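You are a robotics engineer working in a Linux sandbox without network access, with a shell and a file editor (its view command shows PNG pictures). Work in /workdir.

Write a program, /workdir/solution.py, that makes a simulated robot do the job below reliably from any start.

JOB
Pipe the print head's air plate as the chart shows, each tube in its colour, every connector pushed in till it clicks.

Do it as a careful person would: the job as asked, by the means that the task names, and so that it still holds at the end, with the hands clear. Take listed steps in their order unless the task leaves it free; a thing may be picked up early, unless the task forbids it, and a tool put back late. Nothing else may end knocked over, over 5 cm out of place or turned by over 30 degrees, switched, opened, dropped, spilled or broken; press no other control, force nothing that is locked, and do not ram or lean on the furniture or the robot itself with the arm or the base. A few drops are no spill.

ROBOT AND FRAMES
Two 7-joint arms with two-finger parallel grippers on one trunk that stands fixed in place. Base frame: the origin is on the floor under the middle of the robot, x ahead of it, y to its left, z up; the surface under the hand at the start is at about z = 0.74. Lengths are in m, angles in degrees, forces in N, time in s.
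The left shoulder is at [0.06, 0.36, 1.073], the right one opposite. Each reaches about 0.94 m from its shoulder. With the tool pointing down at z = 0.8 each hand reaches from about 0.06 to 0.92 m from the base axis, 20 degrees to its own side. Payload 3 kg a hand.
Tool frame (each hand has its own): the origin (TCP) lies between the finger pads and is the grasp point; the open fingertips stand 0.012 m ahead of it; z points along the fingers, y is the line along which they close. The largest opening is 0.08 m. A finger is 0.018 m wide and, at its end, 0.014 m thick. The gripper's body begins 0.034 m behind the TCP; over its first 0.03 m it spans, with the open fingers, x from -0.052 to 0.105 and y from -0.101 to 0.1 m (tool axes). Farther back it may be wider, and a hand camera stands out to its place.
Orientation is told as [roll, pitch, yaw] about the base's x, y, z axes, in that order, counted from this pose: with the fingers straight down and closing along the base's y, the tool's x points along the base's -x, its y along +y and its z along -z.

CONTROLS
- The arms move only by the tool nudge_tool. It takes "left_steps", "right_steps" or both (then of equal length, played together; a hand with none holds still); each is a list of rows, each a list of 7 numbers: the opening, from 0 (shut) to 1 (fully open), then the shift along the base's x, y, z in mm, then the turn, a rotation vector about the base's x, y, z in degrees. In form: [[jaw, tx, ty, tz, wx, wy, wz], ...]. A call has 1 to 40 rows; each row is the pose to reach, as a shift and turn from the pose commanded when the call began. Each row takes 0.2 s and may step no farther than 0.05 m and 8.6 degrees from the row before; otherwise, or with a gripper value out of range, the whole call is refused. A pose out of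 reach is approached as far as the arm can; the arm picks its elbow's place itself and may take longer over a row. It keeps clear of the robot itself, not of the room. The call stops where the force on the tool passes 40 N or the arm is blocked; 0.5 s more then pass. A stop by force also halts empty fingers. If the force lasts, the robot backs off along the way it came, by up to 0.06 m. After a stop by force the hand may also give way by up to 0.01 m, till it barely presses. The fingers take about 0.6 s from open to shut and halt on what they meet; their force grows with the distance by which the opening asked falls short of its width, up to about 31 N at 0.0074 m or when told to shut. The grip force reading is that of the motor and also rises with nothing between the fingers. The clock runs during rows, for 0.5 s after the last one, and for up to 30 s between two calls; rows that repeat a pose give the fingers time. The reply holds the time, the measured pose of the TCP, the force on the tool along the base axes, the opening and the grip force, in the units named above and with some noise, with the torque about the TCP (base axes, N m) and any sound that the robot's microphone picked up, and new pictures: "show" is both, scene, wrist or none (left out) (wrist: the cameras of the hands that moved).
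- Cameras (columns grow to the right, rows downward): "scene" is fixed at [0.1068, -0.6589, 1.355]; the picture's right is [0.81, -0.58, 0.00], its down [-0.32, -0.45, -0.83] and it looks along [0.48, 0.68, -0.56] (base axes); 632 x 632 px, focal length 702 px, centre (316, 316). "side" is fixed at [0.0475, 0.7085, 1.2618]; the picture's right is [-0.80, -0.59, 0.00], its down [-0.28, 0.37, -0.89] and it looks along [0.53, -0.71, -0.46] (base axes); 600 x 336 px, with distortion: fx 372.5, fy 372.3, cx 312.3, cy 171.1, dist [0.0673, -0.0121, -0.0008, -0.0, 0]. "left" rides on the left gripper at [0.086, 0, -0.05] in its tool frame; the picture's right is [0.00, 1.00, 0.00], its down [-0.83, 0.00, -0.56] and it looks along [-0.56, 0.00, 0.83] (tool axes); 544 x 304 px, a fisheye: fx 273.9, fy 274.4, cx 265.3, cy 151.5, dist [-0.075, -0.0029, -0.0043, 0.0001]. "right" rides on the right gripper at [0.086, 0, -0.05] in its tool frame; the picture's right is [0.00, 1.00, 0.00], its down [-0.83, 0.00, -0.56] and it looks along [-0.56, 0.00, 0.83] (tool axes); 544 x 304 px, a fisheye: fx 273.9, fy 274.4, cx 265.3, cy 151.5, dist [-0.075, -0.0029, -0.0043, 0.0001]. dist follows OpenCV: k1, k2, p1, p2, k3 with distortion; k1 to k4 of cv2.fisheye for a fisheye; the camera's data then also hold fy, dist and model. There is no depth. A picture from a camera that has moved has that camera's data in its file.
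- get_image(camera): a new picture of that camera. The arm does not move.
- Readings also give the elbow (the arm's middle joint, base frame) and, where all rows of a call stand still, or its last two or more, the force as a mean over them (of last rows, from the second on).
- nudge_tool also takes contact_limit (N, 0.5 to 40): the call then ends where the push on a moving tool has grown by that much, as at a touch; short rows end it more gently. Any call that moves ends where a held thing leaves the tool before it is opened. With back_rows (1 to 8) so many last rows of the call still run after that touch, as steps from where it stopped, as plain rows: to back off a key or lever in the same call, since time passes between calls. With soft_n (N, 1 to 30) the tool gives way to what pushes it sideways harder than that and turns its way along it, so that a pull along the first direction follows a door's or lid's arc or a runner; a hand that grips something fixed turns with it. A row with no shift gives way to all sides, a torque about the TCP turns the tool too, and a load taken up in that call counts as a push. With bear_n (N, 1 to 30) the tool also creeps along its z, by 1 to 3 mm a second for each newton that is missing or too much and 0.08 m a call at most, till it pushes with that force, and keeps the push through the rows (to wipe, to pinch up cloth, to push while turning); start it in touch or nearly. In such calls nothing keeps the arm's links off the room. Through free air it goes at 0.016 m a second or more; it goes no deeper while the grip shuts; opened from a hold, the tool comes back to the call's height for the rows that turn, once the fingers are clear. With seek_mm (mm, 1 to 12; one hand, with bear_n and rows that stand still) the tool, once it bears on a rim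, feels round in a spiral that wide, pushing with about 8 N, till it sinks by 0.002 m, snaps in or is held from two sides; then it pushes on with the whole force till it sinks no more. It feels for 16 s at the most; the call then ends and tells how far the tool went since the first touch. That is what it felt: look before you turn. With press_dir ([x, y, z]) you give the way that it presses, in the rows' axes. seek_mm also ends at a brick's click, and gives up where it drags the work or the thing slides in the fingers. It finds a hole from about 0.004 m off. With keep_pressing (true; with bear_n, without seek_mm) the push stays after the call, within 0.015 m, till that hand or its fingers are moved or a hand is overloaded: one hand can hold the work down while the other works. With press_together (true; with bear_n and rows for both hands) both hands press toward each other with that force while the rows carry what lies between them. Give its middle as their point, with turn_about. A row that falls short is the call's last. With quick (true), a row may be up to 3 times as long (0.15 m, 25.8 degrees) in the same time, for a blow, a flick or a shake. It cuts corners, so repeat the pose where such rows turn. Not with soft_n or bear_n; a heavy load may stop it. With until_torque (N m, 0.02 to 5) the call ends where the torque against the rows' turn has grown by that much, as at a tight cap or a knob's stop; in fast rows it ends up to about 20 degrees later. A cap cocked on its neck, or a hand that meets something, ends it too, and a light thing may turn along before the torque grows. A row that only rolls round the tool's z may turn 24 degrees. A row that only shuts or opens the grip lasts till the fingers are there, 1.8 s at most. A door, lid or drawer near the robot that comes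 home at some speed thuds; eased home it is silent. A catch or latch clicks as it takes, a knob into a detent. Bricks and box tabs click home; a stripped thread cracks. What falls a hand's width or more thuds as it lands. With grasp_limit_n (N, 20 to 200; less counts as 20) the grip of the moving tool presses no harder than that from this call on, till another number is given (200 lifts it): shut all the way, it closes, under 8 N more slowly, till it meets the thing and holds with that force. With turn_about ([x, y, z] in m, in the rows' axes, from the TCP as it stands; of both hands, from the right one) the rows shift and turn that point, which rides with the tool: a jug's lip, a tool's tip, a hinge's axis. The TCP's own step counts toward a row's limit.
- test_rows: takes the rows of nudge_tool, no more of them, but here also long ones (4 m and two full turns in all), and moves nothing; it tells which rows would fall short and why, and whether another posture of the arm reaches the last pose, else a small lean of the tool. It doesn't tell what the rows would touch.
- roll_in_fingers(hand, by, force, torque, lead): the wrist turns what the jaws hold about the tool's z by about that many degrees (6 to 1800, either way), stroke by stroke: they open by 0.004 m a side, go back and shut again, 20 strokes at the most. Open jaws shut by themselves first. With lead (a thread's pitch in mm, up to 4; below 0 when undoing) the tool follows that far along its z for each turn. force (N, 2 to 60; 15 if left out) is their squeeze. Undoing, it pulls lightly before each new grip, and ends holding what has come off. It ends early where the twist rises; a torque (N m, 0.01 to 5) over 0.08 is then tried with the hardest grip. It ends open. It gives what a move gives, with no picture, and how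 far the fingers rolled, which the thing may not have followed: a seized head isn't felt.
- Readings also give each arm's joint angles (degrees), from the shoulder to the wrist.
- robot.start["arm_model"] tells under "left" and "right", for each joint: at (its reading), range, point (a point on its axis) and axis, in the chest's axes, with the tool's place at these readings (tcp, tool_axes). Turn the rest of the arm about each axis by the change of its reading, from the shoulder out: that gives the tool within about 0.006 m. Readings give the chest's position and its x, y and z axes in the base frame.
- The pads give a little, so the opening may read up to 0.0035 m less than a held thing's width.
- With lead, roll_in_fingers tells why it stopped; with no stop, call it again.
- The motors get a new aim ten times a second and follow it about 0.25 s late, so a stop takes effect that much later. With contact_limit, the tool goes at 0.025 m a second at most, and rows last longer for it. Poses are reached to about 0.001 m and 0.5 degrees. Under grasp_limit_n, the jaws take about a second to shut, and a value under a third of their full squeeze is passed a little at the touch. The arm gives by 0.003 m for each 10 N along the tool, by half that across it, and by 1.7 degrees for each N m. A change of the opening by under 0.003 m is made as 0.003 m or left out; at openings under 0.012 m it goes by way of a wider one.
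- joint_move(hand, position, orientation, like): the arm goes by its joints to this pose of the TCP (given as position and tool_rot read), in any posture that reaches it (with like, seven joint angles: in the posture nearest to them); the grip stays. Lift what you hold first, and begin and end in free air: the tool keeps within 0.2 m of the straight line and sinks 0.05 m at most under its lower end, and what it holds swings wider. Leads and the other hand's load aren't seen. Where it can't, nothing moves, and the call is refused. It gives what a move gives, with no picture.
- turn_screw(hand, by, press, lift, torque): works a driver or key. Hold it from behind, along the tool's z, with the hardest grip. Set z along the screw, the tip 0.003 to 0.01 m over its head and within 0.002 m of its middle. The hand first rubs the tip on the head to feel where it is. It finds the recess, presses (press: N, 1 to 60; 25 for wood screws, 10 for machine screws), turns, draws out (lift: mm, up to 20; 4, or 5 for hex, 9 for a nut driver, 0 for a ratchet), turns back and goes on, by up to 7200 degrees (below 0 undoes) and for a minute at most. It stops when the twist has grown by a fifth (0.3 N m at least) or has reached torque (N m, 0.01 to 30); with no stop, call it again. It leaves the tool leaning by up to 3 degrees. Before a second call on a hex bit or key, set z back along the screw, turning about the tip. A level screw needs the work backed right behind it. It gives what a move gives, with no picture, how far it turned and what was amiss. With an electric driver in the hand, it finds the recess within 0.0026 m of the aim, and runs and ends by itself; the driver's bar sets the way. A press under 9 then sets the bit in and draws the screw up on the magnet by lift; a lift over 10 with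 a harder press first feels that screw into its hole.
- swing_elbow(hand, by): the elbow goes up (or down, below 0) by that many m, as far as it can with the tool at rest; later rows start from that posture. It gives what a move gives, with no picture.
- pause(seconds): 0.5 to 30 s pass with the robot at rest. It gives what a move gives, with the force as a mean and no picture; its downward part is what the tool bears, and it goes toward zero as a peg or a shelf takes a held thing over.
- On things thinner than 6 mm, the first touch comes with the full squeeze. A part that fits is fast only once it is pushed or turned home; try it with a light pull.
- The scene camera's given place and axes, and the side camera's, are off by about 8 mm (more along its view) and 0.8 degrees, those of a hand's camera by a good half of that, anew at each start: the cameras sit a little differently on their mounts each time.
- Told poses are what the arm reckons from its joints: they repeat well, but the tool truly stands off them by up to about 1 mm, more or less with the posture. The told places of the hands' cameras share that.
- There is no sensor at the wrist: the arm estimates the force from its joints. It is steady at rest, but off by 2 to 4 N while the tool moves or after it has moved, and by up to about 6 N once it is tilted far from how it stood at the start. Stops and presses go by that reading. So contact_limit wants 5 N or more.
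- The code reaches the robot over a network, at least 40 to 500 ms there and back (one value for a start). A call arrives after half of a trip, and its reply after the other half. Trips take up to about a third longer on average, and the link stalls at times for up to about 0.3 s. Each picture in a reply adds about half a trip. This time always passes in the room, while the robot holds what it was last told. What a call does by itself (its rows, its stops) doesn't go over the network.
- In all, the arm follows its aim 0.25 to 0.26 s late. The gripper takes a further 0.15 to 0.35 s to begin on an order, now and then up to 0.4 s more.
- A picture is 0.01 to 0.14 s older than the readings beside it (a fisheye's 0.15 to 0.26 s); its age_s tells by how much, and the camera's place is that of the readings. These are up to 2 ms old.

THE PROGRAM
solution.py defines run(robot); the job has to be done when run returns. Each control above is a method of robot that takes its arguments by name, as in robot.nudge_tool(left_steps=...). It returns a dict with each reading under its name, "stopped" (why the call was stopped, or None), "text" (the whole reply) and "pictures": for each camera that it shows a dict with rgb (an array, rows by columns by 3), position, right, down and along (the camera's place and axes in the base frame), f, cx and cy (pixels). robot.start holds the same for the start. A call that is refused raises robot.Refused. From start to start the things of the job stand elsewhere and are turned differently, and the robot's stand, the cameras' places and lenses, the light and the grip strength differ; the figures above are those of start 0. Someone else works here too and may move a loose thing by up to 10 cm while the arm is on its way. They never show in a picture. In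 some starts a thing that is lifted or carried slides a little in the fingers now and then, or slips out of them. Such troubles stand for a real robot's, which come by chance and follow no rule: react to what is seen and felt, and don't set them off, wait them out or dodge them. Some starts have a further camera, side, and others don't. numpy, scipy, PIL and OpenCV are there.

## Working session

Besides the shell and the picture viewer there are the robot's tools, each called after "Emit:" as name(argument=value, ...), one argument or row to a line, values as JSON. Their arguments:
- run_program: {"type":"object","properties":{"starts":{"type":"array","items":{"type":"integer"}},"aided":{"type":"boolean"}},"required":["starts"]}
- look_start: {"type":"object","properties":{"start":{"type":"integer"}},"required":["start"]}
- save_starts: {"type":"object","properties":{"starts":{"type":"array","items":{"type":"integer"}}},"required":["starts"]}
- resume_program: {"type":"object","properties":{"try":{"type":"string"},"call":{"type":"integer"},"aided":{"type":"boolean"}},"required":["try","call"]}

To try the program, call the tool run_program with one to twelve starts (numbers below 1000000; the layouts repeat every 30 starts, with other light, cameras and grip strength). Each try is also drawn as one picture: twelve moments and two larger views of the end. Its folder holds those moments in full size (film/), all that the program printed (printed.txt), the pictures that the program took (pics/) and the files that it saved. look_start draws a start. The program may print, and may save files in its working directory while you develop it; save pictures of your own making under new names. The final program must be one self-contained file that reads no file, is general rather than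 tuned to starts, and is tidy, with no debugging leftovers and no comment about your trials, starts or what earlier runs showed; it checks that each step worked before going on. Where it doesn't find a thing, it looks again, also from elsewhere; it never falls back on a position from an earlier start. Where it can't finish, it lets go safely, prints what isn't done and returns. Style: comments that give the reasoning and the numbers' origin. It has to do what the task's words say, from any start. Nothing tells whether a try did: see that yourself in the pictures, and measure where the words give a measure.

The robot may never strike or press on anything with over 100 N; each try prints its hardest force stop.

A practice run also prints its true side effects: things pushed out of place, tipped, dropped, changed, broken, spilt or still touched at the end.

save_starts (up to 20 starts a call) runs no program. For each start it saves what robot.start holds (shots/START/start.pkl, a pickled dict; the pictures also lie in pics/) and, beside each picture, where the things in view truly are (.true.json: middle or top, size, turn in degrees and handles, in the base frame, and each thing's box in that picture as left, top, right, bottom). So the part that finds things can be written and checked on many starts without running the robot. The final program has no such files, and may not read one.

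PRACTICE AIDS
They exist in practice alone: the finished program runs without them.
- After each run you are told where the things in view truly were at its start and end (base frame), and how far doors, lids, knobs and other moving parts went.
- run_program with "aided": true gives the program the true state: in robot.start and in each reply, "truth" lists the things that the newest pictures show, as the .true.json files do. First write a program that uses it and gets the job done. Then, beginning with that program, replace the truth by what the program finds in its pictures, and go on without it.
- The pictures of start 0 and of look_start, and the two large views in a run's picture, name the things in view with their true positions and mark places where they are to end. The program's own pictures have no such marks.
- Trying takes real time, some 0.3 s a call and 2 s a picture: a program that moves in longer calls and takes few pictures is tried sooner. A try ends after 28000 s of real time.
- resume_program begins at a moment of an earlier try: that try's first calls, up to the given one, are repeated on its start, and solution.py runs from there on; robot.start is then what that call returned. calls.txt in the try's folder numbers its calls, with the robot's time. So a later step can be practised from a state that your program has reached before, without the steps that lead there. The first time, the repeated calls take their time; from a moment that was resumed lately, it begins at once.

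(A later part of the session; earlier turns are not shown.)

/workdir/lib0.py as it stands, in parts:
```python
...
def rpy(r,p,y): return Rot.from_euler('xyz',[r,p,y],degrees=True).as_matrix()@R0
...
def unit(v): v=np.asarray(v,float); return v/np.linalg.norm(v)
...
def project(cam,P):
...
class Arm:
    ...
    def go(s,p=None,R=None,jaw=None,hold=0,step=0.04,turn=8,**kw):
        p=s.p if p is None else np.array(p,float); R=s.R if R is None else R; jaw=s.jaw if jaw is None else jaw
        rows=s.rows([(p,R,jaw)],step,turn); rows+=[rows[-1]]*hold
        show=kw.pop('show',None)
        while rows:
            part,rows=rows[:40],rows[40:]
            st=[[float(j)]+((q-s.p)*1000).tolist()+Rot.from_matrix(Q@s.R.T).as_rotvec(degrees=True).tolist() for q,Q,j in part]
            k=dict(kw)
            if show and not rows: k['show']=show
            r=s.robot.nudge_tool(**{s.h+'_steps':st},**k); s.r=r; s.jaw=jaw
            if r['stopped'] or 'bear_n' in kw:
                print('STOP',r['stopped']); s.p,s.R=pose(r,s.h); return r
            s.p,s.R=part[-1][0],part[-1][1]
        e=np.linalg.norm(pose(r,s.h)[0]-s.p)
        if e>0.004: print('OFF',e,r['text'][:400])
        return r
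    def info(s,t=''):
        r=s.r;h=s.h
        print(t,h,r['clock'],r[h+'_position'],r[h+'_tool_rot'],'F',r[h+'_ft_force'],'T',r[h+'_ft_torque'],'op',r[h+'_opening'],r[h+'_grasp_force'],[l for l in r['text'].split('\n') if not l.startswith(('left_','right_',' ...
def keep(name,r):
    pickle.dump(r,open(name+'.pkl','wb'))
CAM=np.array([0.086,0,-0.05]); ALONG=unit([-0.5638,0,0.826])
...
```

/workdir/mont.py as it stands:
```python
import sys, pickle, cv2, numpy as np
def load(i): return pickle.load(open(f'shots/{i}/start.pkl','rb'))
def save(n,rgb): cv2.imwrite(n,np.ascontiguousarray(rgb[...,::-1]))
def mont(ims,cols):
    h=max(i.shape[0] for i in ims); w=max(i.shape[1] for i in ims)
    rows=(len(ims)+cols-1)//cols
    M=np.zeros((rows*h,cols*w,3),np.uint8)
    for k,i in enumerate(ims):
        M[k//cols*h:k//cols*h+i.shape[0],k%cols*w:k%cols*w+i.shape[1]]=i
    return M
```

Emit:
run_program(
  starts=[0],
)

```text
start 0: the program ran to its end; ended at 28 s after 11 calls; force stops 0; side effects: none; picture: runs/003_start0/film.png
truly, at the start (base frame, m): black air tube middle [0.392, 0.361, 0.743]; black tube connector middle [0.394, 0.256, 0.746], turned 31.0 degrees; black tube connector middle [0.433, 0.265, 0.746], turned -178.0 degrees; green air tube middle [0.722, 0.356, 0.744]; green tube connector middle [0.756, 0.254, 0.746], turned -155.0 degrees; green tube connector middle [0.781, 0.276, 0.746], turned -157.0 degrees; orange air tube middle [0.682, 0.364, 0.744]; orange tube connector middle [0.658, 0.264, 0.746], turned 174.0 degrees; orange tube connector middle [0.683, 0.261, 0.747], turned -153.0 degrees; green air tube middle [0.362, -0.285, 0.742]; green tube connector middle [0.387, -0.183, 0.746], turned -24.0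 degrees; green tube connector middle [0.423, -0.2, 0.746], turned -24.0 degrees; orange air tube middle [0.516, -0.326, 0.743]; orange tube connector middle [0.526, -0.222, 0.746], turned 87.0 degrees; orange tube connector middle [0.564, -0.234, 0.746], turned 2.0 degrees; green air tube middle [0.477, 0.37, 0.743]
truly, at the end (base frame, m): black air tube middle [0.392, 0.361, 0.743]; black tube connector middle [0.394, 0.256, 0.746], turned 31.0 degrees; black tube connector middle [0.433, 0.265, 0.746], turned -178.0 degrees; green air tube middle [0.722, 0.356, 0.744]; green tube connector middle [0.756, 0.254, 0.746], turned -155.0 degrees; green tube connector middle [0.781, 0.276, 0.746], turned -157.0 degrees; orange air tube middle [0.682, 0.364, 0.744]; orange tube connector middle [0.658, 0.264, 0.746], turned 174.0 degrees; orange tube connector middle [0.683, 0.261, 0.747], turned -153.0 degrees; green air tube middle [0.362, -0.285, 0.742]; green tube connector middle [0.387, -0.183, 0.746], turned -24.0 degrees; green tube connector middle [0.423, -0.2, 0.746], turned -24.0 degrees; orange air tube middle [0.516, -0.326, 0.743]; orange tube connector middle [0.526, -0.222, 0.746], turned 87.0 degrees; orange tube connector middle [0.564, -0.234, 0.746], turned 2.0 degrees; green air tube middle [0.477, 0.37, 0.743]
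.23, 0.01] op 0.08 0.1 ["right joints allow a turn about the tool's z of: [100.0, -290.0]"]
7.020154714584351
[0.60012769 0.11       0.87163184]
 right 9.4 [0.5998, 0.1101, 0.8713] [0.2, 10.1, 0.2] F [-1.2, 0.1, -2.2] T [-0.01, -0.08, -0.03] op 0.08 0.1 ["right joints allow a turn about the tool's z of: [90.0, -270.0]"]
8.44506549835205
[ 0.60012769 -0.05        0.87163184]
 right 11.4 [0.5996, -0.0501, 0.8723] [0.2, 9.9, 0.2] F [0.7, 0.1, -0.7] T [0.04, 0.14, -0.05] op 0.08 0.1 ["right joints allow a turn about the tool's z of: [100.0, -270.0]"]
10.065669298171997
[0.53465636 0.03806506 0.92676978]
 right 13.9 [0.5338, 0.038, 0.9271] [0.1, 20.1, 60.1] F [0.0, 0.0, -1.8] T [-0.13, -0.03, -0.02] op 0.08 0.0 ["right joints allow a turn about the tool's z of: [140.0, -220.0]"]
12.128031969070435
[0.53465636 0.02193494 0.92676978]
 right 17.9 [0.5345, 0.0223, 0.9266] [-0.2, 20.0, -60.1] F [-1.5, 0.6, -0.2] T [0.01, -0.25, 0.06] op 0.08 0.0 ["right joints allow a turn about the tool's z of: [40.0, -340.0]"]
14.840363264083862
[0.465465   0.03       0.88909159]
 right 20.7 [0.4646, 0.0303, 0.8889] [-0.1, -20.2, 0.2] F [-0.3, -1.3, -1.1] T [0.19, -0.11, 0.07] op 0.08 0.1 ["right joints allow a turn about the tool's z of: [110.0, -300.0]"]
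17.038233280181885
[ 0.54622835 -0.22303369  0.81163153]
 right 23.9 [0.5461, -0.2234, 0.8113] [0.0, -0.1, 80.0] F [-1.3, -0.4, -1.0] T [0.04, -0.18, 0.14] op 0.08 0.1 ["right joints allow a turn about the tool's z of: [220.0, -190.0]"]
19.330747365951538
[ 0.55196631 -0.23122835  0.81163153]
 right 27.3 [0.5517, -0.2308, 0.8119] [0.0, -0.1, -10.2] F [-0.7, -0.5, -2.0] T [0.04, -0.09, -0.12] op 0.08 0.2 ["right joints allow a turn about the tool's z of: [140.0, -270.0]"]
21.756897449493408
clock: 27.3
left_position: [0.5599, 0.4123, 1.077]
left_tool_rot: [0.0, 0.0, 0.0]
left_ft_force: [-0.1, 1.4, 1.7]
left_ft_torque: [-0.05, -0.05, 0.0]
left_opening: 0.08
left_grasp_force: 0.0
left_joint angles: [-3.7, -7.9, -2.1, 126.8, -0.3, 61.1, -5.7]
left_elbow: [0.0979, 0.3662, 1.3969]
right_position: [0.5517, -0.2308, 0.8119]
right_tool_rot: [0.0, -0.1, -10.2]
right_ft_force: [-0.7, -0.5, -2.0]
right_ft_torque: [0.04, -0.09, -0.12]
right_opening: 0.08
right_grasp_force: 0.2
right_joint angles: [10.4, 21.2, 3.8, 135.3, -3.6, 23.4, 27.5]
right_elbow: [0.2471, -0.3202, 1.3379]
right joints allow a turn about the tool's z of: [140.0, -270.0]
chest position: [-0.0001, 0.0, 1.073]
chest axes: [[1.0, 0.0, 0.0], [0.0, 1.0, 0.0], [0.0, 0.0, 1.0]]
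```

```bash
cd /workdir; ls -R runs/003_start0 | head -70; head -5 runs/003_start0/printed.txt; cat runs/003_start0/calls.txt | head -5; ls
```

```text
runs/003_start0:
calls.txt
film
film.png
pics
printed.txt
solution.py
v0.pkl
v1.pkl
v10.pkl
v2.pkl
v3.pkl
v4.pkl
v5.pkl
v6.pkl
v7.pkl
v8.pkl
v9.pkl

runs/003_start0/film:
00_0s.png
01_0s.png
02_6s.png
03_6s.png
04_11s.png
05_11s.png
06_18s.png
07_18s.png
08_24s.png
09_24s.png
10_28s.png
11_28s.png

runs/003_start0/pics:
000_left.json
000_left.png
000_right.json
000_right.png
000_scene.json
000_scene.png
000_side.json
000_side.png
001_right.json
001_right.png
002_right.json
002_right.png
003_right.json
003_right.png
005_right.json
005_right.png
006_right.json
006_right.png
007_right.json
007_right.png
009_right.json
009_right.png
010_right.json
010_right.png
012_right.json
012_right.png
013_right.json
013_right.png
015_right.json
015_right.png
/workdir/runs/003_start0 ['.link', 'solution.py', 'printed.txt', 'pics'] True
[0.57168229 0.03       1.00045296]
 right 2.4 [0.5717, 0.0302, 1.0005] [0.0, 33.7, 0.0] F [0.1, -0.4, -1.9] T [0.17, 0.08, -0.04] op 0.08 0.0 ["right joints allow a turn about the tool's z of: [90.0, -260.0]"]
2.225057363510132
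[0.52735702 0.03       0.92706099]
1 2.4 s nudge_tool
2 4.2 s nudge_tool
3 5.8 s nudge_tool
4 7.8 s nudge_tool
5 9.4 s nudge_tool
exp.py
lib0.py
mont.py
pics
runs
shots
solution.py
start0
v
```

```bash
cd /workdir; python3 -c "
from mont import *
L=lambda k: pickle.load(open(f'runs/003_start0/v{k}.pkl','rb'))['pictures']['right']['rgb']
up=lambda a,f: cv2.resize(a,None,fx=f,fy=f,interpolation=cv2.INTER_CUBIC)
save('v/a.png',mont([up(L(k),1.7) for k in [0,1,2,4,9,10]],2))
"
```

```text
(no output)
```

View /workdir/v/a.png

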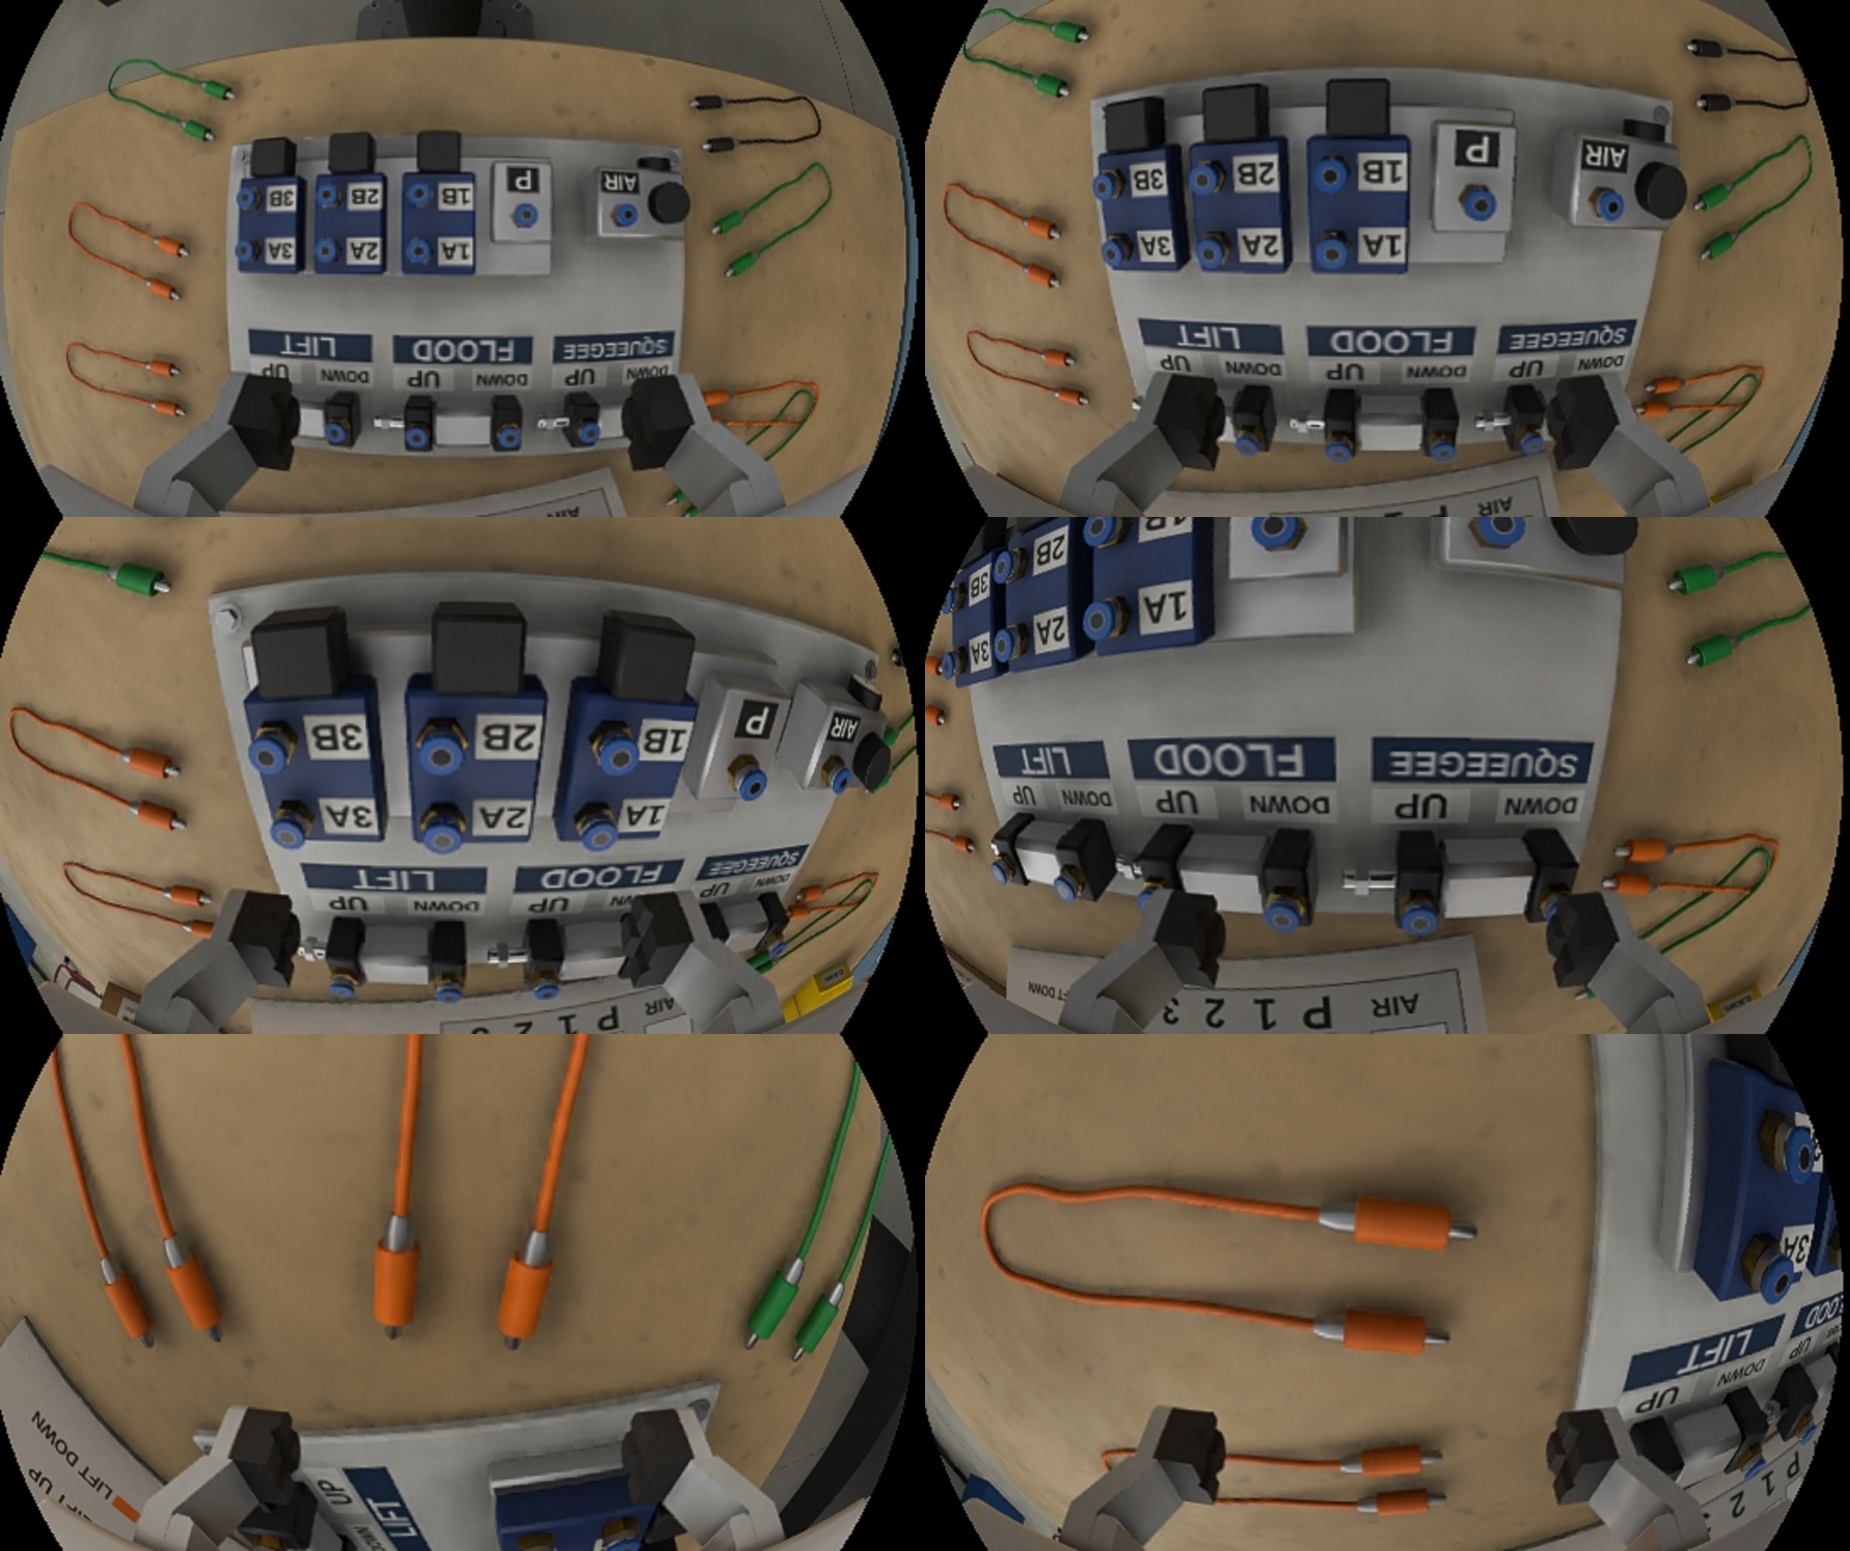

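```bash
cd /workdir; cat > t1.py <<'E'
from mont import *
from lib0 import *
def ortho(cam,c,half,res,z):
    n=int(half/res); g=np.arange(-n,n+1)*res
    P=np.stack(np.broadcast_arrays(c[0]-g[:,None],c[1]-g[None,:],z),-1)
    uv=project(cam,P).astype(np.float32)
    return cv2.remap(cam['rgb'],uv[...,0],uv[...,1],cv2.INTER_CUBIC)
if __name__=='__main__':
    L=lambda k: pickle.load(open(f'runs/003_start0/v{k}.pkl','rb'))['pictures']['right']
    ims=[ortho(L(2),(.487,-.0545),.025,.000125,.792),ortho(L(4),(.651,.1247),.025,.000125,.792),ortho(L(3),(.503,.0788),.025,.000125,.792),ortho(L(10),(.526,-.222),.05,.00025,.7465),ortho(L(9),(.526,-.222),.05,.00025,.7465),ortho(L(3),(.502,.152),.025,.000125,.792)]
    save('v/a.png',mont(ims,3))
    print(ims[0][200,::10])
E
python3 t1.py
```

```text
[[ 31  29  28]
 [135 132 128]
 [136 132 128]
 [ 34  32  31]
 [115 113 111]
 [172 170 164]
 [171 168 163]
 [ 98  96  93]
 [ 35  33  31]
 [130 126 122]
 [147 143 138]
 [103 105 109]
 [ 45  51  69]
 [ 73  64  58]
 [135 112  75]
 [ 42  39  40]
 [ 23  39  69]
 [ 55  79 123]
 [ 59  85 134]
 [ 58  84 134]
 [ 58  85 136]
 [ 59  85 135]
 [ 58  85 137]
 [ 53  82 132]
 [ 38  65 113]
 [ 44  47  57]
 [116  99  76]
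 [ 62  64  79]
 [ 32  40  66]
 [ 80  83  94]
 [137 136 135]
 [130 129 128]
 [129 127 126]
 [124 123 123]
 [122 122 120]
 [129 129 128]
 [ 25  25  29]
 [ 21  22  30]
 [  7  14  31]
 [ 32  36  50]
 [185 183 181]]
```

View /workdir/v/a.png

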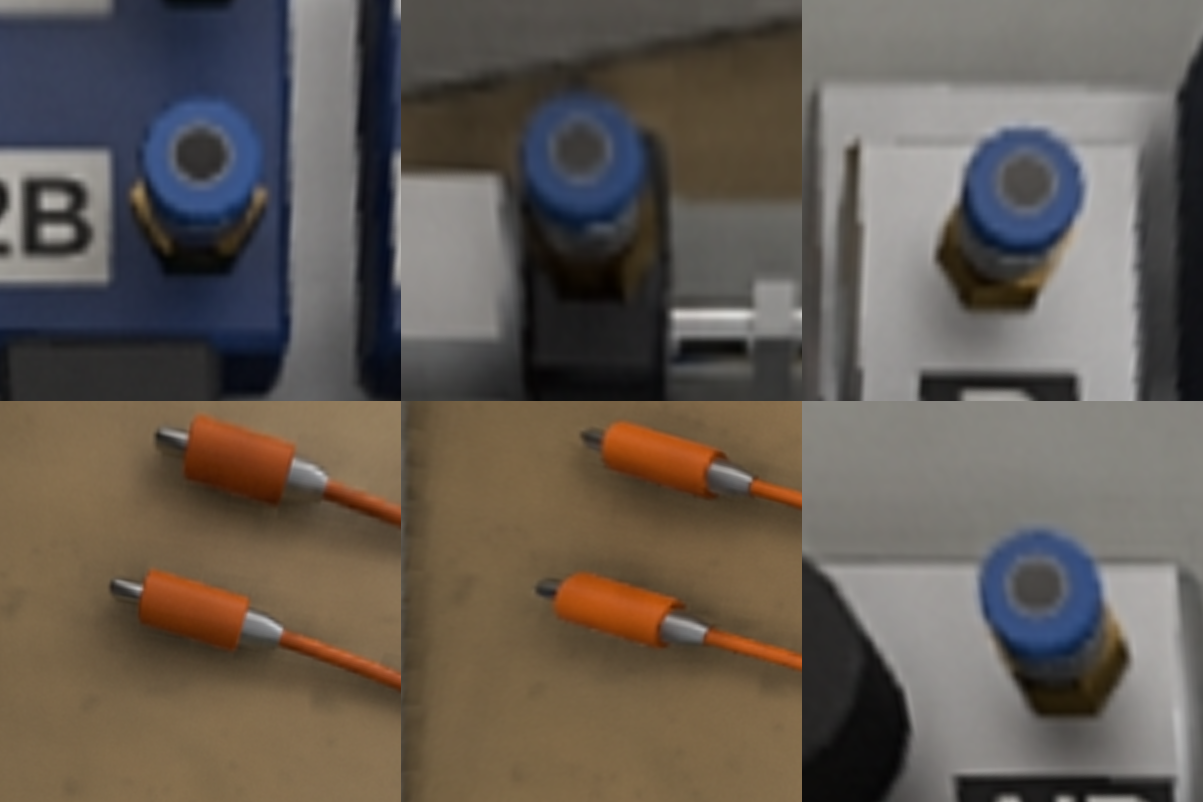

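```bash
cd /workdir; cat > t2.py <<'E'
from mont import *
from lib0 import *
from t1 import ortho
from scipy.optimize import least_squares
from scipy import ndimage as ndi
P0=dict(AIR=(.502,.152),P=(.503,.079),A1=(.5255,.0085),B1=(.4887,.0086),A2=(.5237,-.0546),B2=(.487,-.0545),A3=(.524,-.116),B3=(.487,-.115),SD=(.6516,.188),SU=(.651,.125),FD=(.652,.067),FU=(.651,.0035),LD=(.649,-.056),LU=(.648,-.119))
names=list(P0); X=np.array([[*P0[n],0.8] for n in names])
def ring(cam,p,search=0.012):
    res=0.00025; half=search+0.008
    uv=project(cam,p)
    if not(10<uv[0]<534 and 8<uv[1]<296): return None
    im=ortho(cam,p,half,res,p[2]).astype(np.float32)
    b=(im[...,2]-im[...,0])/(im.sum(-1).mean()/3+1)
    b=np.clip(b,0,None)
    g=np.arange(-28,29)*res; r=np.hypot(g[:,None],g[None,:])
    T=(np.clip((r-0.004)/0.001+.5,0,1)).astype(np.float32); M=(r<0.0065).astype(np.float32)
    T0=(T-(T*M).sum()/M.sum())*M
    s=cv2.matchTemplate(b,T,cv2.TM_CCOEFF_NORMED,mask=M); s[~np.isfinite(s)]=0
    c=cv2.matchTemplate(b,T0,cv2.TM_CCORR)/(T0*T0).sum()
    s=np.where(c>0.15,s,0)
    i,j=np.unravel_index(s.argmax(),s.shape)
    if s[i,j]<0.8 or min(i,j)<1 or max(i,j)>=s.shape[0]-1: return None
    sub=lambda a,b,c:(a-c)/(2*(a-2*b+c))
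    di,dj=sub(s[i-1,j],s[i,j],s[i+1,j]),sub(s[i,j-1],s[i,j],s[i,j+1])
    n=(s.shape[0]-1)/2
    q=p+[-(i+di-n)*res,-(j+dj-n)*res,0]
    return project(cam,q),s[i,j]
def adj(cam,x):
    B=np.array([cam['right'],cam['down'],cam['along']]).T
    c=dict(cam); c['position']=cam['position']+B@x[:3]; B2=B@Rot.from_rotvec(x[3:6]).as_matrix()
    c['right'],c['down'],c['along']=B2.T
    if len(x)>6: c['f']=cam['f']*(1+x[6]); c['fy']=cam['fy']*(1+x[6])
    return c
if __name__=='__main__':
  cams=[pickle.load(open(f'runs/003_start0/v{k}.pkl','rb'))['pictures']['right'] for k in range(11)]
  x=np.zeros(7)
  for it in range(3):
    obs=[]
    for k,c in enumerate(cams):
        for i in range(14):
            o=ring(adj(c,x),X[i],0.012 if it==0 else 0.004)
            if o: obs.append((k,i,o[0]))
    K=np.array([o[0] for o in obs]); I=np.array([o[1] for o in obs]); U=np.array([o[2] for o in obs])
    def f(v):
        Y=v[7:].reshape(-1,3); e=np.zeros((len(obs),2))
        for k,c in enumerate(cams): e[K==k]=project(adj(c,v[:7]),Y[I[K==k]])-U[K==k]
        return e.ravel()
    s=least_squares(f,np.r_[x,X.ravel()],loss='soft_l1',f_scale=0.5,x_scale=0.001); x=s.x[:7]; X=s.x[7:].reshape(-1,3)
    e=s.fun.reshape(-1,2)
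    print(len(obs),np.sqrt((e**2).mean()),np.median(abs(e)),x[:3]*1000,np.degrees(x[3:6]),x[6])
  for k in range(11): print(k,(K==k).sum(),e[K==k].mean(0).round(2),e[K==k].std(0).round(2))
  c=X[8:,:2].mean(0); d=unit(X[8,:2]-X[13,:2]); Rm=np.array([[d[1],-d[0]],d]); print(c,np.degrees(np.arctan2(-d[0],d[1])))
  for n,p in zip(names,X): print(n,p.round(4),((p[:2]-c)@Rm.T*1000).round(1))
  pickle.dump((x,X),open('cal0.pkl','wb'))
E
python3 t2.py 2>&1 | grep -v -i warn
```

```text
  for k in range(11): print(k,(K==k).sum(),e[K==k].mean(0).round(2),e[K==k].std(0).round(2))
  ret = um.true_divide(
  ret = _var(a, axis=axis, dtype=dtype, out=out, ddof=ddof,
  arrmean = um.true_divide(arrmean, div, out=arrmean,
  ret = um.true_divide(
62 0.3154288361700189 0.18996425400408157 [-2.37398967  3.68950704 -0.12586785] [-0.07191873 -0.28595355 -0.38433105] -0.004416918918809219
67 0.315216694469577 0.2039602517239132 [-2.43374307  3.71629335  0.09616322] [-0.07230905 -0.27100997 -0.38232266] -0.005804749317098588
67 0.31448068740987567 0.20472065560151975 [-2.42964572  3.71932671  0.09715826] [-0.07142136 -0.27191248 -0.3826676 ] -0.0057966344073479
0 12 [ 0.3  -0.15] [0.21 0.29]
1 9 [-0.2 -0.1] [0.12 0.13]
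2 7 [ 0.08 -0.46] [0.11 0.06]
3 5 [ 0.03 -0.18] [0.11 0.13]
4 5 [-0.05 -0.41] [0.33 0.37]
5 6 [-0.13  0.25] [0.13 0.12]
6 8 [-0.26  0.19] [0.13 0.16]
7 8 [0.04 0.42] [0.1  0.34]
8 5 [0.03 0.44] [0.11 0.25]
9 0 [nan nan] [nan nan]
10 2 [ 0.18 -0.01] [0.1  0.13]
[ -1.34681889 -45.39689706] -25.566486710733805
AIR [0.5043 0.1437 0.7978] [-17983.5  41880.3]
P [0.5065 0.0732 0.7969] [-17951.1  41817.8]
A1 [0.5309 0.0044 0.7964] [-17899.4  41766.2]
B1 [0.4939 0.0044 0.7967] [-17932.8  41750.2]
A2 [ 0.531  -0.0575  0.7966] [-17872.6  41710.4]
B2 [ 0.4942 -0.0576  0.7965] [-17905.8  41694.4]
A3 [ 0.5312 -0.1195  0.7964] [-17845.7  41654.5]
B3 [ 0.4943 -0.1196  0.7965] [-17879.   41638.5]
SD [ 39.8904 -41.6809   4.08  ] [35595.8 21148.4]
SU [0.6577 0.1244 0.7972] [-17836.9  41929.2]
FD [0.6581 0.0665 0.7966] [-17811.5  41877.1]
FU [0.6577 0.0027 0.7961] [-17784.3  41819.4]
LD [ 0.658  -0.0553  0.7958] [-17759.   41767.2]
LU [ -50.6029 -230.8387  -43.6418] [  35595.8 -188541.2]
```

```bash
cd /workdir; cat >> lib0.py <<'E'
def campose(eye,target,up=(0,0,1)):
    "tool pose that puts the hand camera at eye looking at target; picture-up towards -up (upside down) if up is given"
    a=unit(np.array(target)-eye); d=unit(np.array(up)-a*(a@np.array(up,float))); r=np.cross(d,a)
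    B=np.array([[0,1,0],[-0.826,0,-0.5638],[-0.5638,0,0.826]]).T
    R=np.array([r,d,a]).T@B.T; R=Rot.from_matrix(R).as_matrix()
    return np.array(eye)-R@CAM,R
def truth(r,n='connector'):
    for t in r.get('truth',{}).get('things',[]) if isinstance(r.get('truth'),dict) else r.get('truth',[]):
        if n in t['name']: print('   ',{k:v for k,v in t.items() if k not in('box',)})
E
cat > exp.py <<'E'
def run(robot):
    A=Arm(robot,'right'); B=Arm(robot,'left')
    c=np.array([.526,-.222,.7465]); az=73.5; a=np.array([np.cos(np.radians(az)),np.sin(np.radians(az)),0])
    al=55
    R=rpy(0,90-al,az-180)
    print(robot.test_rows(right_steps=[[1]+((c+[0,0,.01]-A.p)*1000).tolist()+Rot.from_matrix(R@A.R.T).as_rotvec(degrees=True).tolist()])['text'])
    A.go(c+[0,0,.15],R,jaw=0.4); A.info()
    p,Q=campose(np.array([.40,-.02,.90]),c+[0,0,.04])
    B.go(p+[0,0,.1],Q); keep('a0',B.go(p,Q,hold=1,show='both')); B.info()
    g=c-R[:,2]*0.005+[0,0,0.002]-a*0.002
    keep('a1',A.go(g+[0,0,.03],hold=1,show='wrist')); A.info()
    keep('a2',A.go(g,contact_limit=6,hold=1,show='wrist')); A.info()
    keep('a3',robot.get_image(camera='left'))
    keep('a4',A.go(jaw=0,hold=3,show='wrist')); A.info()
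    keep('a5',A.go(A.p+[0,0,.10],hold=1,show='wrist')); A.info()
    keep('a6',robot.get_image(camera='left'))
    B.go(B.p+[0,.2,.1])
    R2=rpy(0,-al,0)
    keep('a7',A.go([.494,-.16,.90],R2,hold=2,show='both')); A.info()
    print(A.r.get('truth'))
E
cat lib0.py exp.py > solution.py
```

```text
(no output)
```

Emit:
run_program(
  starts=[0],
  aided=true,
)

```text
start 0: the program ran to its end; ended at 25 s after 12 calls; force stops 0; side effects: air pluga is still touched; picture: runs/004_start0/film.png
truly, at the start (base frame, m): black air tube middle [0.392, 0.361, 0.743]; black tube connector middle [0.394, 0.256, 0.746], turned 31.0 degrees; black tube connector middle [0.433, 0.265, 0.746], turned -178.0 degrees; green air tube middle [0.722, 0.356, 0.744]; green tube connector middle [0.756, 0.254, 0.746], turned -155.0 degrees; green tube connector middle [0.781, 0.276, 0.746], turned -157.0 degrees; orange air tube middle [0.682, 0.364, 0.744]; orange tube connector middle [0.658, 0.264, 0.746], turned 174.0 degrees; orange tube connector middle [0.683, 0.261, 0.747], turned -153.0 degrees; green air tube middle [0.362, -0.285, 0.742]; green tube connector middle [0.387, -0.183, 0.746], turned -24.0 degrees; green tube connector middle [0.423, -0.2, 0.746], turned -24.0 degrees; orange air tube middle [0.516, -0.326, 0.743]; orange tube connector middle [0.526, -0.222, 0.746], turned 87.0 degrees; orange tube connector middle [0.564, -0.234, 0.746], turned 2.0 degrees; green air tube middle [0.477, 0.37, 0.743]
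truly, at the end (base frame, m): black air tube middle [0.392, 0.361, 0.743]; black tube connector middle [0.394, 0.256, 0.746], turned 31.0 degrees; black tube connector middle [0.433, 0.265, 0.746], turned -178.0 degrees; green air tube middle [0.722, 0.356, 0.744]; green tube connector middle [0.756, 0.254, 0.746], turned -155.0 degrees; green tube connector middle [0.781, 0.276, 0.746], turned -157.0 degrees; orange air tube middle [0.682, 0.364, 0.744]; orange tube connector middle [0.658, 0.264, 0.746], turned 174.0 degrees; orange tube connector middle [0.683, 0.261, 0.747], turned -153.0 degrees; green air tube middle [0.362, -0.285, 0.742]; green tube connector middle [0.387, -0.183, 0.746], turned -24.0 degrees; green tube connector middle [0.423, -0.2, 0.746], turned -24.0 degrees; orange air tube middle [0.588, -0.153, 0.892]; orange tube connector middle [0.503, -0.159, 0.896], turned -1.0 degrees; orange tube connector middle [0.579, -0.196, 0.759], turned -56.0 degrees; green air tube middle [0.477, 0.37, 0.743]
389, 0.277, 0.746]], 'top_z': 0.746}, {'name': 'black tube connector', 'centre': [0.394, 0.256, 0.746], 'size': [0.013, 0.013, 0.046], 'yaw': 31.0, 'tilt': 90, 'foot_top_z': [0.74, 0.753]}, {'name': 'black tube connector', 'centre': [0.433, 0.265, 0.746], 'size': [0.013, 0.013, 0.046], 'yaw': -178.0, 'tilt': 90, 'foot_top_z': [0.74, 0.753]}, {'name': 'green air tube', 'centre': [0.722, 0.356, 0.744], 'corners': [[0.773, 0.295, 0.746], [0.701, 0.421, 0.747], [0.673, 0.402, 0.743], [0.747, 0.272, 0.746]], 'top_z': 0.747}, {'name': 'green tube connector', 'centre': [0.756, 0.254, 0.746], 'size': [0.013, 0.013, 0.046], 'yaw': -155.0, 'tilt': 90, 'foot_top_z': [0.739, 0.754]}, {'name': 'green tube connector', 'centre': [0.781, 0.276, 0.746], 'size': [0.013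, 0.013, 0.046], 'yaw': -157.0, 'tilt': 90, 'foot_top_z': [0.739, 0.754]}, {'name': 'orange air tube', 'centre': [0.682, 0.364, 0.744], 'corners': [[0.71, 0.423, 0.742], [0.678, 0.432, 0.742], [0.659, 0.284, 0.746], [0.686, 0.282, 0.747]], 'top_z': 0.747}, {'name': 'orange tube connector', 'centre': [0.658, 0.264, 0.746], 'size': [0.013, 0.013, 0.046], 'yaw': 174.0, 'tilt': 90, 'foot_top_z': [0.74, 0.753]}, {'name': 'orange tube connector', 'centre': [0.683, 0.261, 0.747], 'size': [0.013, 0.013, 0.046], 'yaw': -153.0, 'tilt': 90, 'foot_top_z': [0.74, 0.753]}, {'name': 'green air tube', 'centre': [0.362, -0.285, 0.742], 'corners': [[0.414, -0.218, 0.746], [0.378, -0.202, 0.746], [0.322, -0.341, 0.738], [0.35, -0.352, 0.742]], 'top_z': 0.746}, {'name': 'green tube connector', 'centre': [0.387, -0.183, 0.746], 'size': [0.013, 0.013, 0.046], 'yaw': -24.0, 'tilt': 90, 'foot_top_z': [0.739, 0.754]}, {'name': 'green tube connector', 'centre': [0.423, -0.2, 0.746], 'size': [0.013, 0.013, 0.046], 'yaw': -24.0, 'tilt': 90, 'foot_top_z': [0.739, 0.754]}, {'name': 'orange air tube', 'centre': [0.588, -0.153, 0.892], 'corners': [[0.639, -0.142, 0.922], [0.639, -0.135, 0.904], [0.503, -0.159, 0.917], [0.503, -0.159, 0.917]], 'top_z': 0.951}, {'name': 'orange tube connector', 'centre': [0.503, -0.159, 0.896], 'size': [0.013, 0.013, 0.046], 'yaw': -1.0, 'tilt': 0, 'foot_top_z': [0.874, 0.919]}, {'name': 'orange tube connector', 'centre': [0.579, -0.196, 0.759], 'size': [0.013, 0.013, 0.046], 'yaw': -56.0, 'tilt': 37, 'foot_top_z': [0.735, 0.782]}, {'name': 'green air tube', 'centre': [0.477, 0.37, 0.743], 'corners': [[0.529, 0.304, 0.746], [0.461, 0.438, 0.742], [0.434, 0.424, 0.742], [0.493, 0.287, 0.746]], 'top_z': 0.746}]
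```

```bash
cd /workdir; cut -c1-260 runs/004_start0/printed.txt; cat >> mont.py <<'E'
up=lambda a,f: cv2.resize(a,None,fx=f,fy=f,interpolation=cv2.INTER_CUBIC if f>1 else cv2.INTER_AREA)
import glob
def last(): return sorted(glob.glob('runs/*'))[-1]
def pic(n,c,run=None): return pickle.load(open(f'{run or last()}/{n}.pkl','rb'))['pictures'][c]
def im(n,c,run=None,flip=False):
    a=pic(n,c,run)['rgb']; return a[::-1,::-1] if flip else a
E
python3 -c "
from mont import *
save('v/a.png',mont([up(im('a3','left',flip=1),1.5),up(im('a6','left',flip=1),1.5),up(im('a2','right',flip=1),1.5),up(im('a4','right',flip=1),1.5),up(im('a7','right',flip=1),1.5),im('a7','scene')[100:556]],2))
"
```

```text
every row is in reach
 right 3.7 [0.5254, -0.2219, 0.8963] [-0.1, 35.0, -106.7] F [-0.3, -1.9, -1.1] T [0.29, -0.32, 0.11] op 0.0322 0.0 ["right joints allow a turn about the tool's z of: [60.0, -260.0]"]
 left 8.8 [0.4527, -0.1045, 0.9] [-0.2, -30.2, -57.7] F [1.3, 2.3, 0.5] T [-0.16, 0.07, -0.09] op 0.08 0.0 ["left joints allow a turn about the tool's z of: [250.0, -180.0]"]
 right 10.5 [0.5247, -0.2267, 0.782] [-0.1, 35.0, -106.5] F [-2.7, -1.4, -2.1] T [0.33, -0.35, -0.07] op 0.0322 0.0 ["right joints allow a turn about the tool's z of: [80.0, -240.0]"]
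STOP stopped in row 2 (right hand): the force on the tool changed by as much as was asked; the commanded pose now lies on the row's line, as far along as the tool got
 right 12.7 [0.524, -0.2266, 0.755] [-0.1, 34.9, -106.5] F [-3.3, -0.3, 1.3] T [0.02, -0.41, -0.14] op 0.0322 0.0 ["right joints allow a turn about the tool's z of: [80.0, -240.0]", "stopped in row 2 (right hand): the force on the tool changed by as much as wa
 right 15.0 [0.5241, -0.2264, 0.755] [-0.1, 34.9, -106.5] F [-3.0, 0.2, 0.7] T [0.03, -0.4, -0.12] op 0.0116 31.3 ["right joints allow a turn about the tool's z of: [80.0, -240.0]"]
 right 16.7 [0.5241, -0.2267, 0.8548] [-0.1, 34.9, -106.5] F [-2.2, -1.2, -0.6] T [0.14, -0.29, -0.14] op 0.0116 30.8 ["right joints allow a turn about the tool's z of: [70.0, -260.0]"]
 right 25.2 [0.4943, -0.1592, 0.9004] [0.1, -55.2, 0.0] F [-0.7, -1.5, 0.0] T [0.12, -0.05, 0.02] op 0.0116 30.6 ["right joints allow a turn about the tool's z of: [210.0, -50.0]"]
[{'name': 'black air tube', 'centre': [0.392, 0.361, 0.743], 'corners': [[0.428, 0.285, 0.746], [0.391, 0.431, 0.742], [0.361, 0.423, 0.742], [0.389, 0.277, 0.746]], 'top_z': 0.746}, {'name': 'black tube connector', 'centre': [0.394, 0.256, 0.746], 'size': [0.
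```

View /workdir/v/a.png

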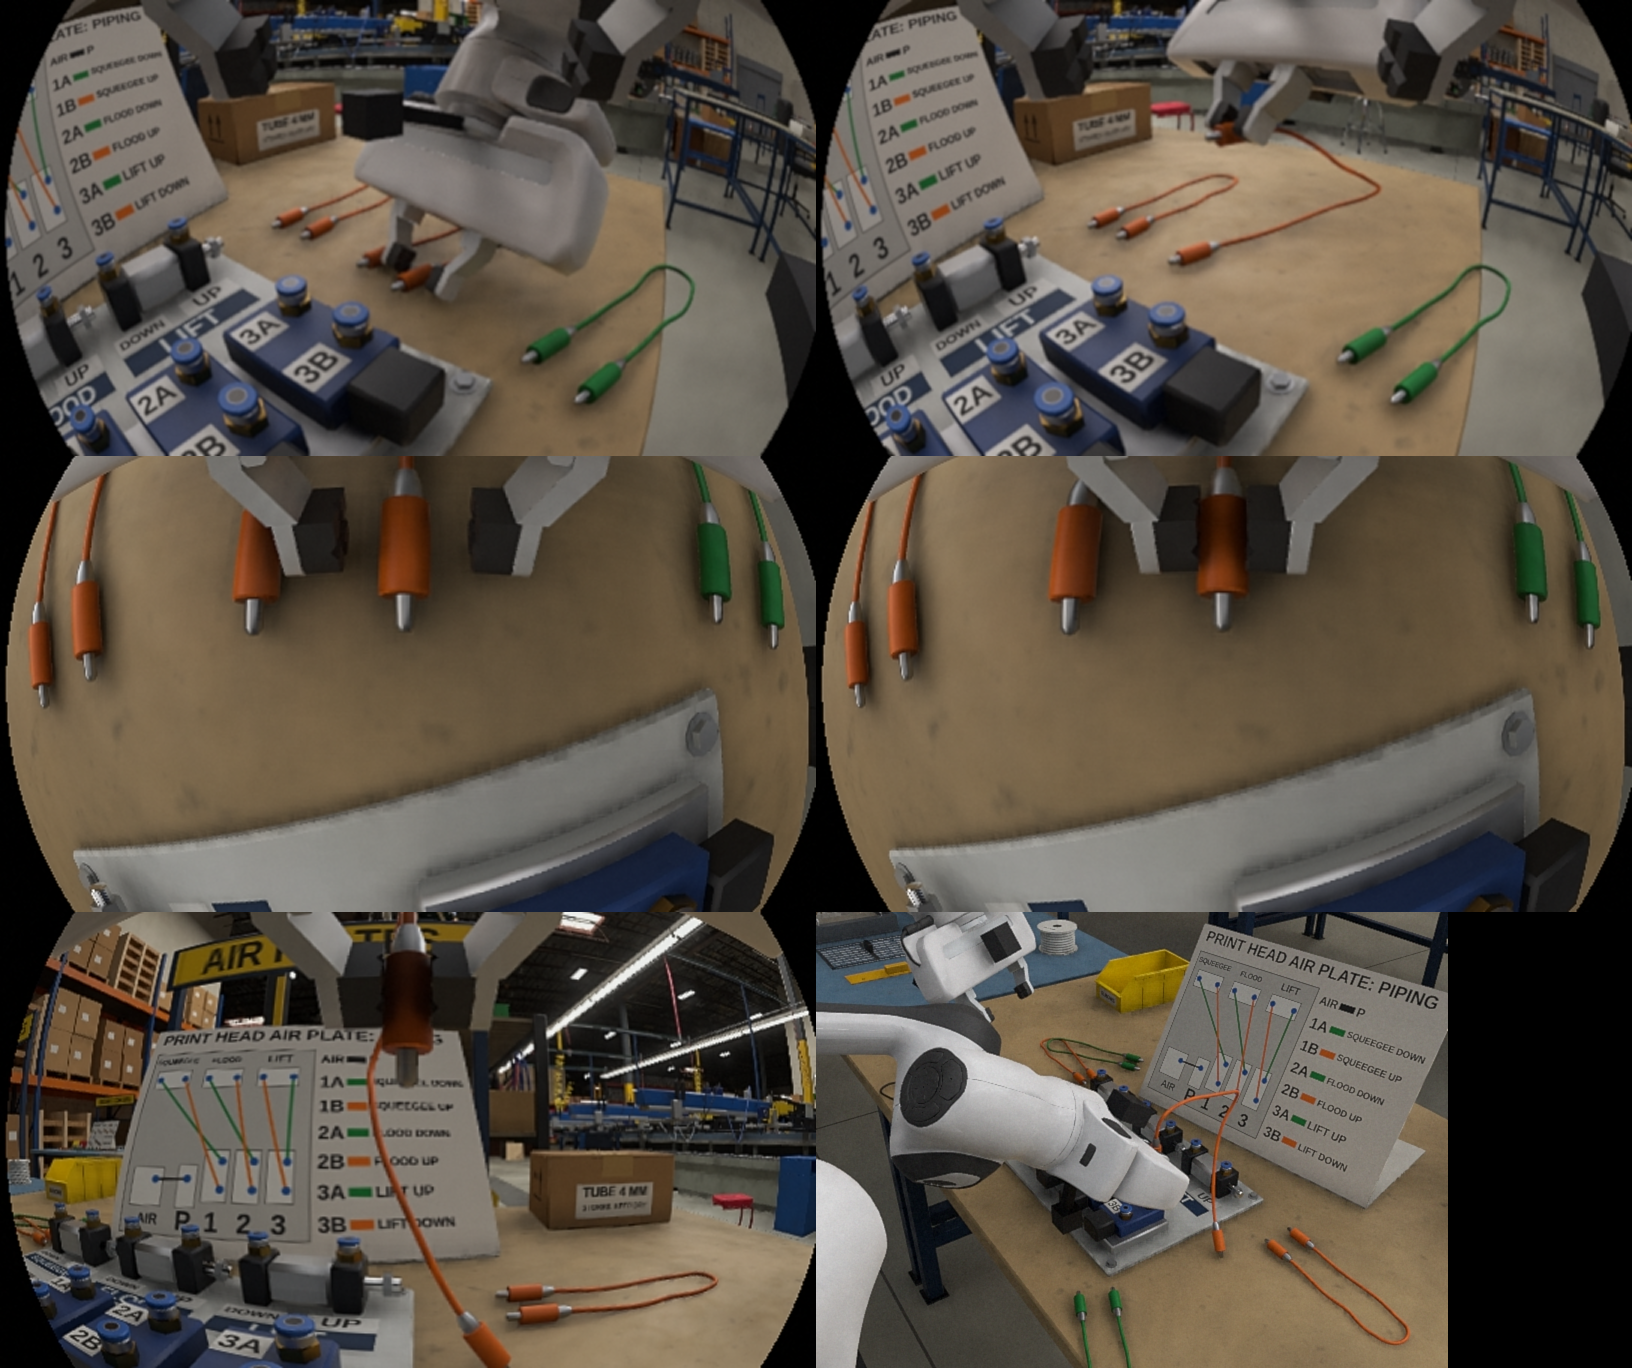

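```bash
cd /workdir; sed -i "s/if not l.startswith(('left_','right_','chest','clock'))/if not l.startswith(('left_','right_','chest','clock','left j','right j','stopped'))/; s/print('STOP',r\['stopped'\])/print('STOP',str(r['stopped'])[:200])/" lib0.py
cat > exp.py <<'E'
def held(r,p):
    ts=[t for t in r['truth'] if 'connector' in t['name']]
    for t in sorted(ts,key=lambda t:np.linalg.norm(np.array(t['centre'])-p))[:2]: print('    ',t['name'][:1],t['centre'],t['tilt'],t['yaw'])
def run(robot):
    A=Arm(robot,'right'); B=Arm(robot,'left')
    A.R=rpy(0,-55,0)
    p,Q=campose(np.array([.56,.05,.93]),(.494,-.12,.82))
    B.go(p,Q)
    A.go([.4856,-.1198,.86]); 
    keep('a0',A.go([.4856,-.1198,.828],hold=2,show='both')); A.info(); held(A.r,A.p)
    keep('a1',robot.get_image(camera='left'))
    for k in range(14):
        A.go(A.p-[0,0,.002],hold=1); A.info(k)
        if 'click' in A.r['text'] or A.r['stopped']: break
    print(A.r['text']); print(list(A.r))
    keep('a2',A.go(hold=1,show='both')); held(A.r,A.p)
    keep('a3',robot.get_image(camera='left'))
    A.go(A.p+[0,0,.004])
    A.go(jaw=.3,hold=2); A.info()
    keep('a4',A.go(A.p-A.R[:,2]*0.07,hold=1,show='both')); A.info(); held(A.r,np.array([.494,-.12,.82]))
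    keep('a5',robot.get_image(camera='left'))
E
cat lib0.py exp.py > solution.py
```

```text
(no output)
```

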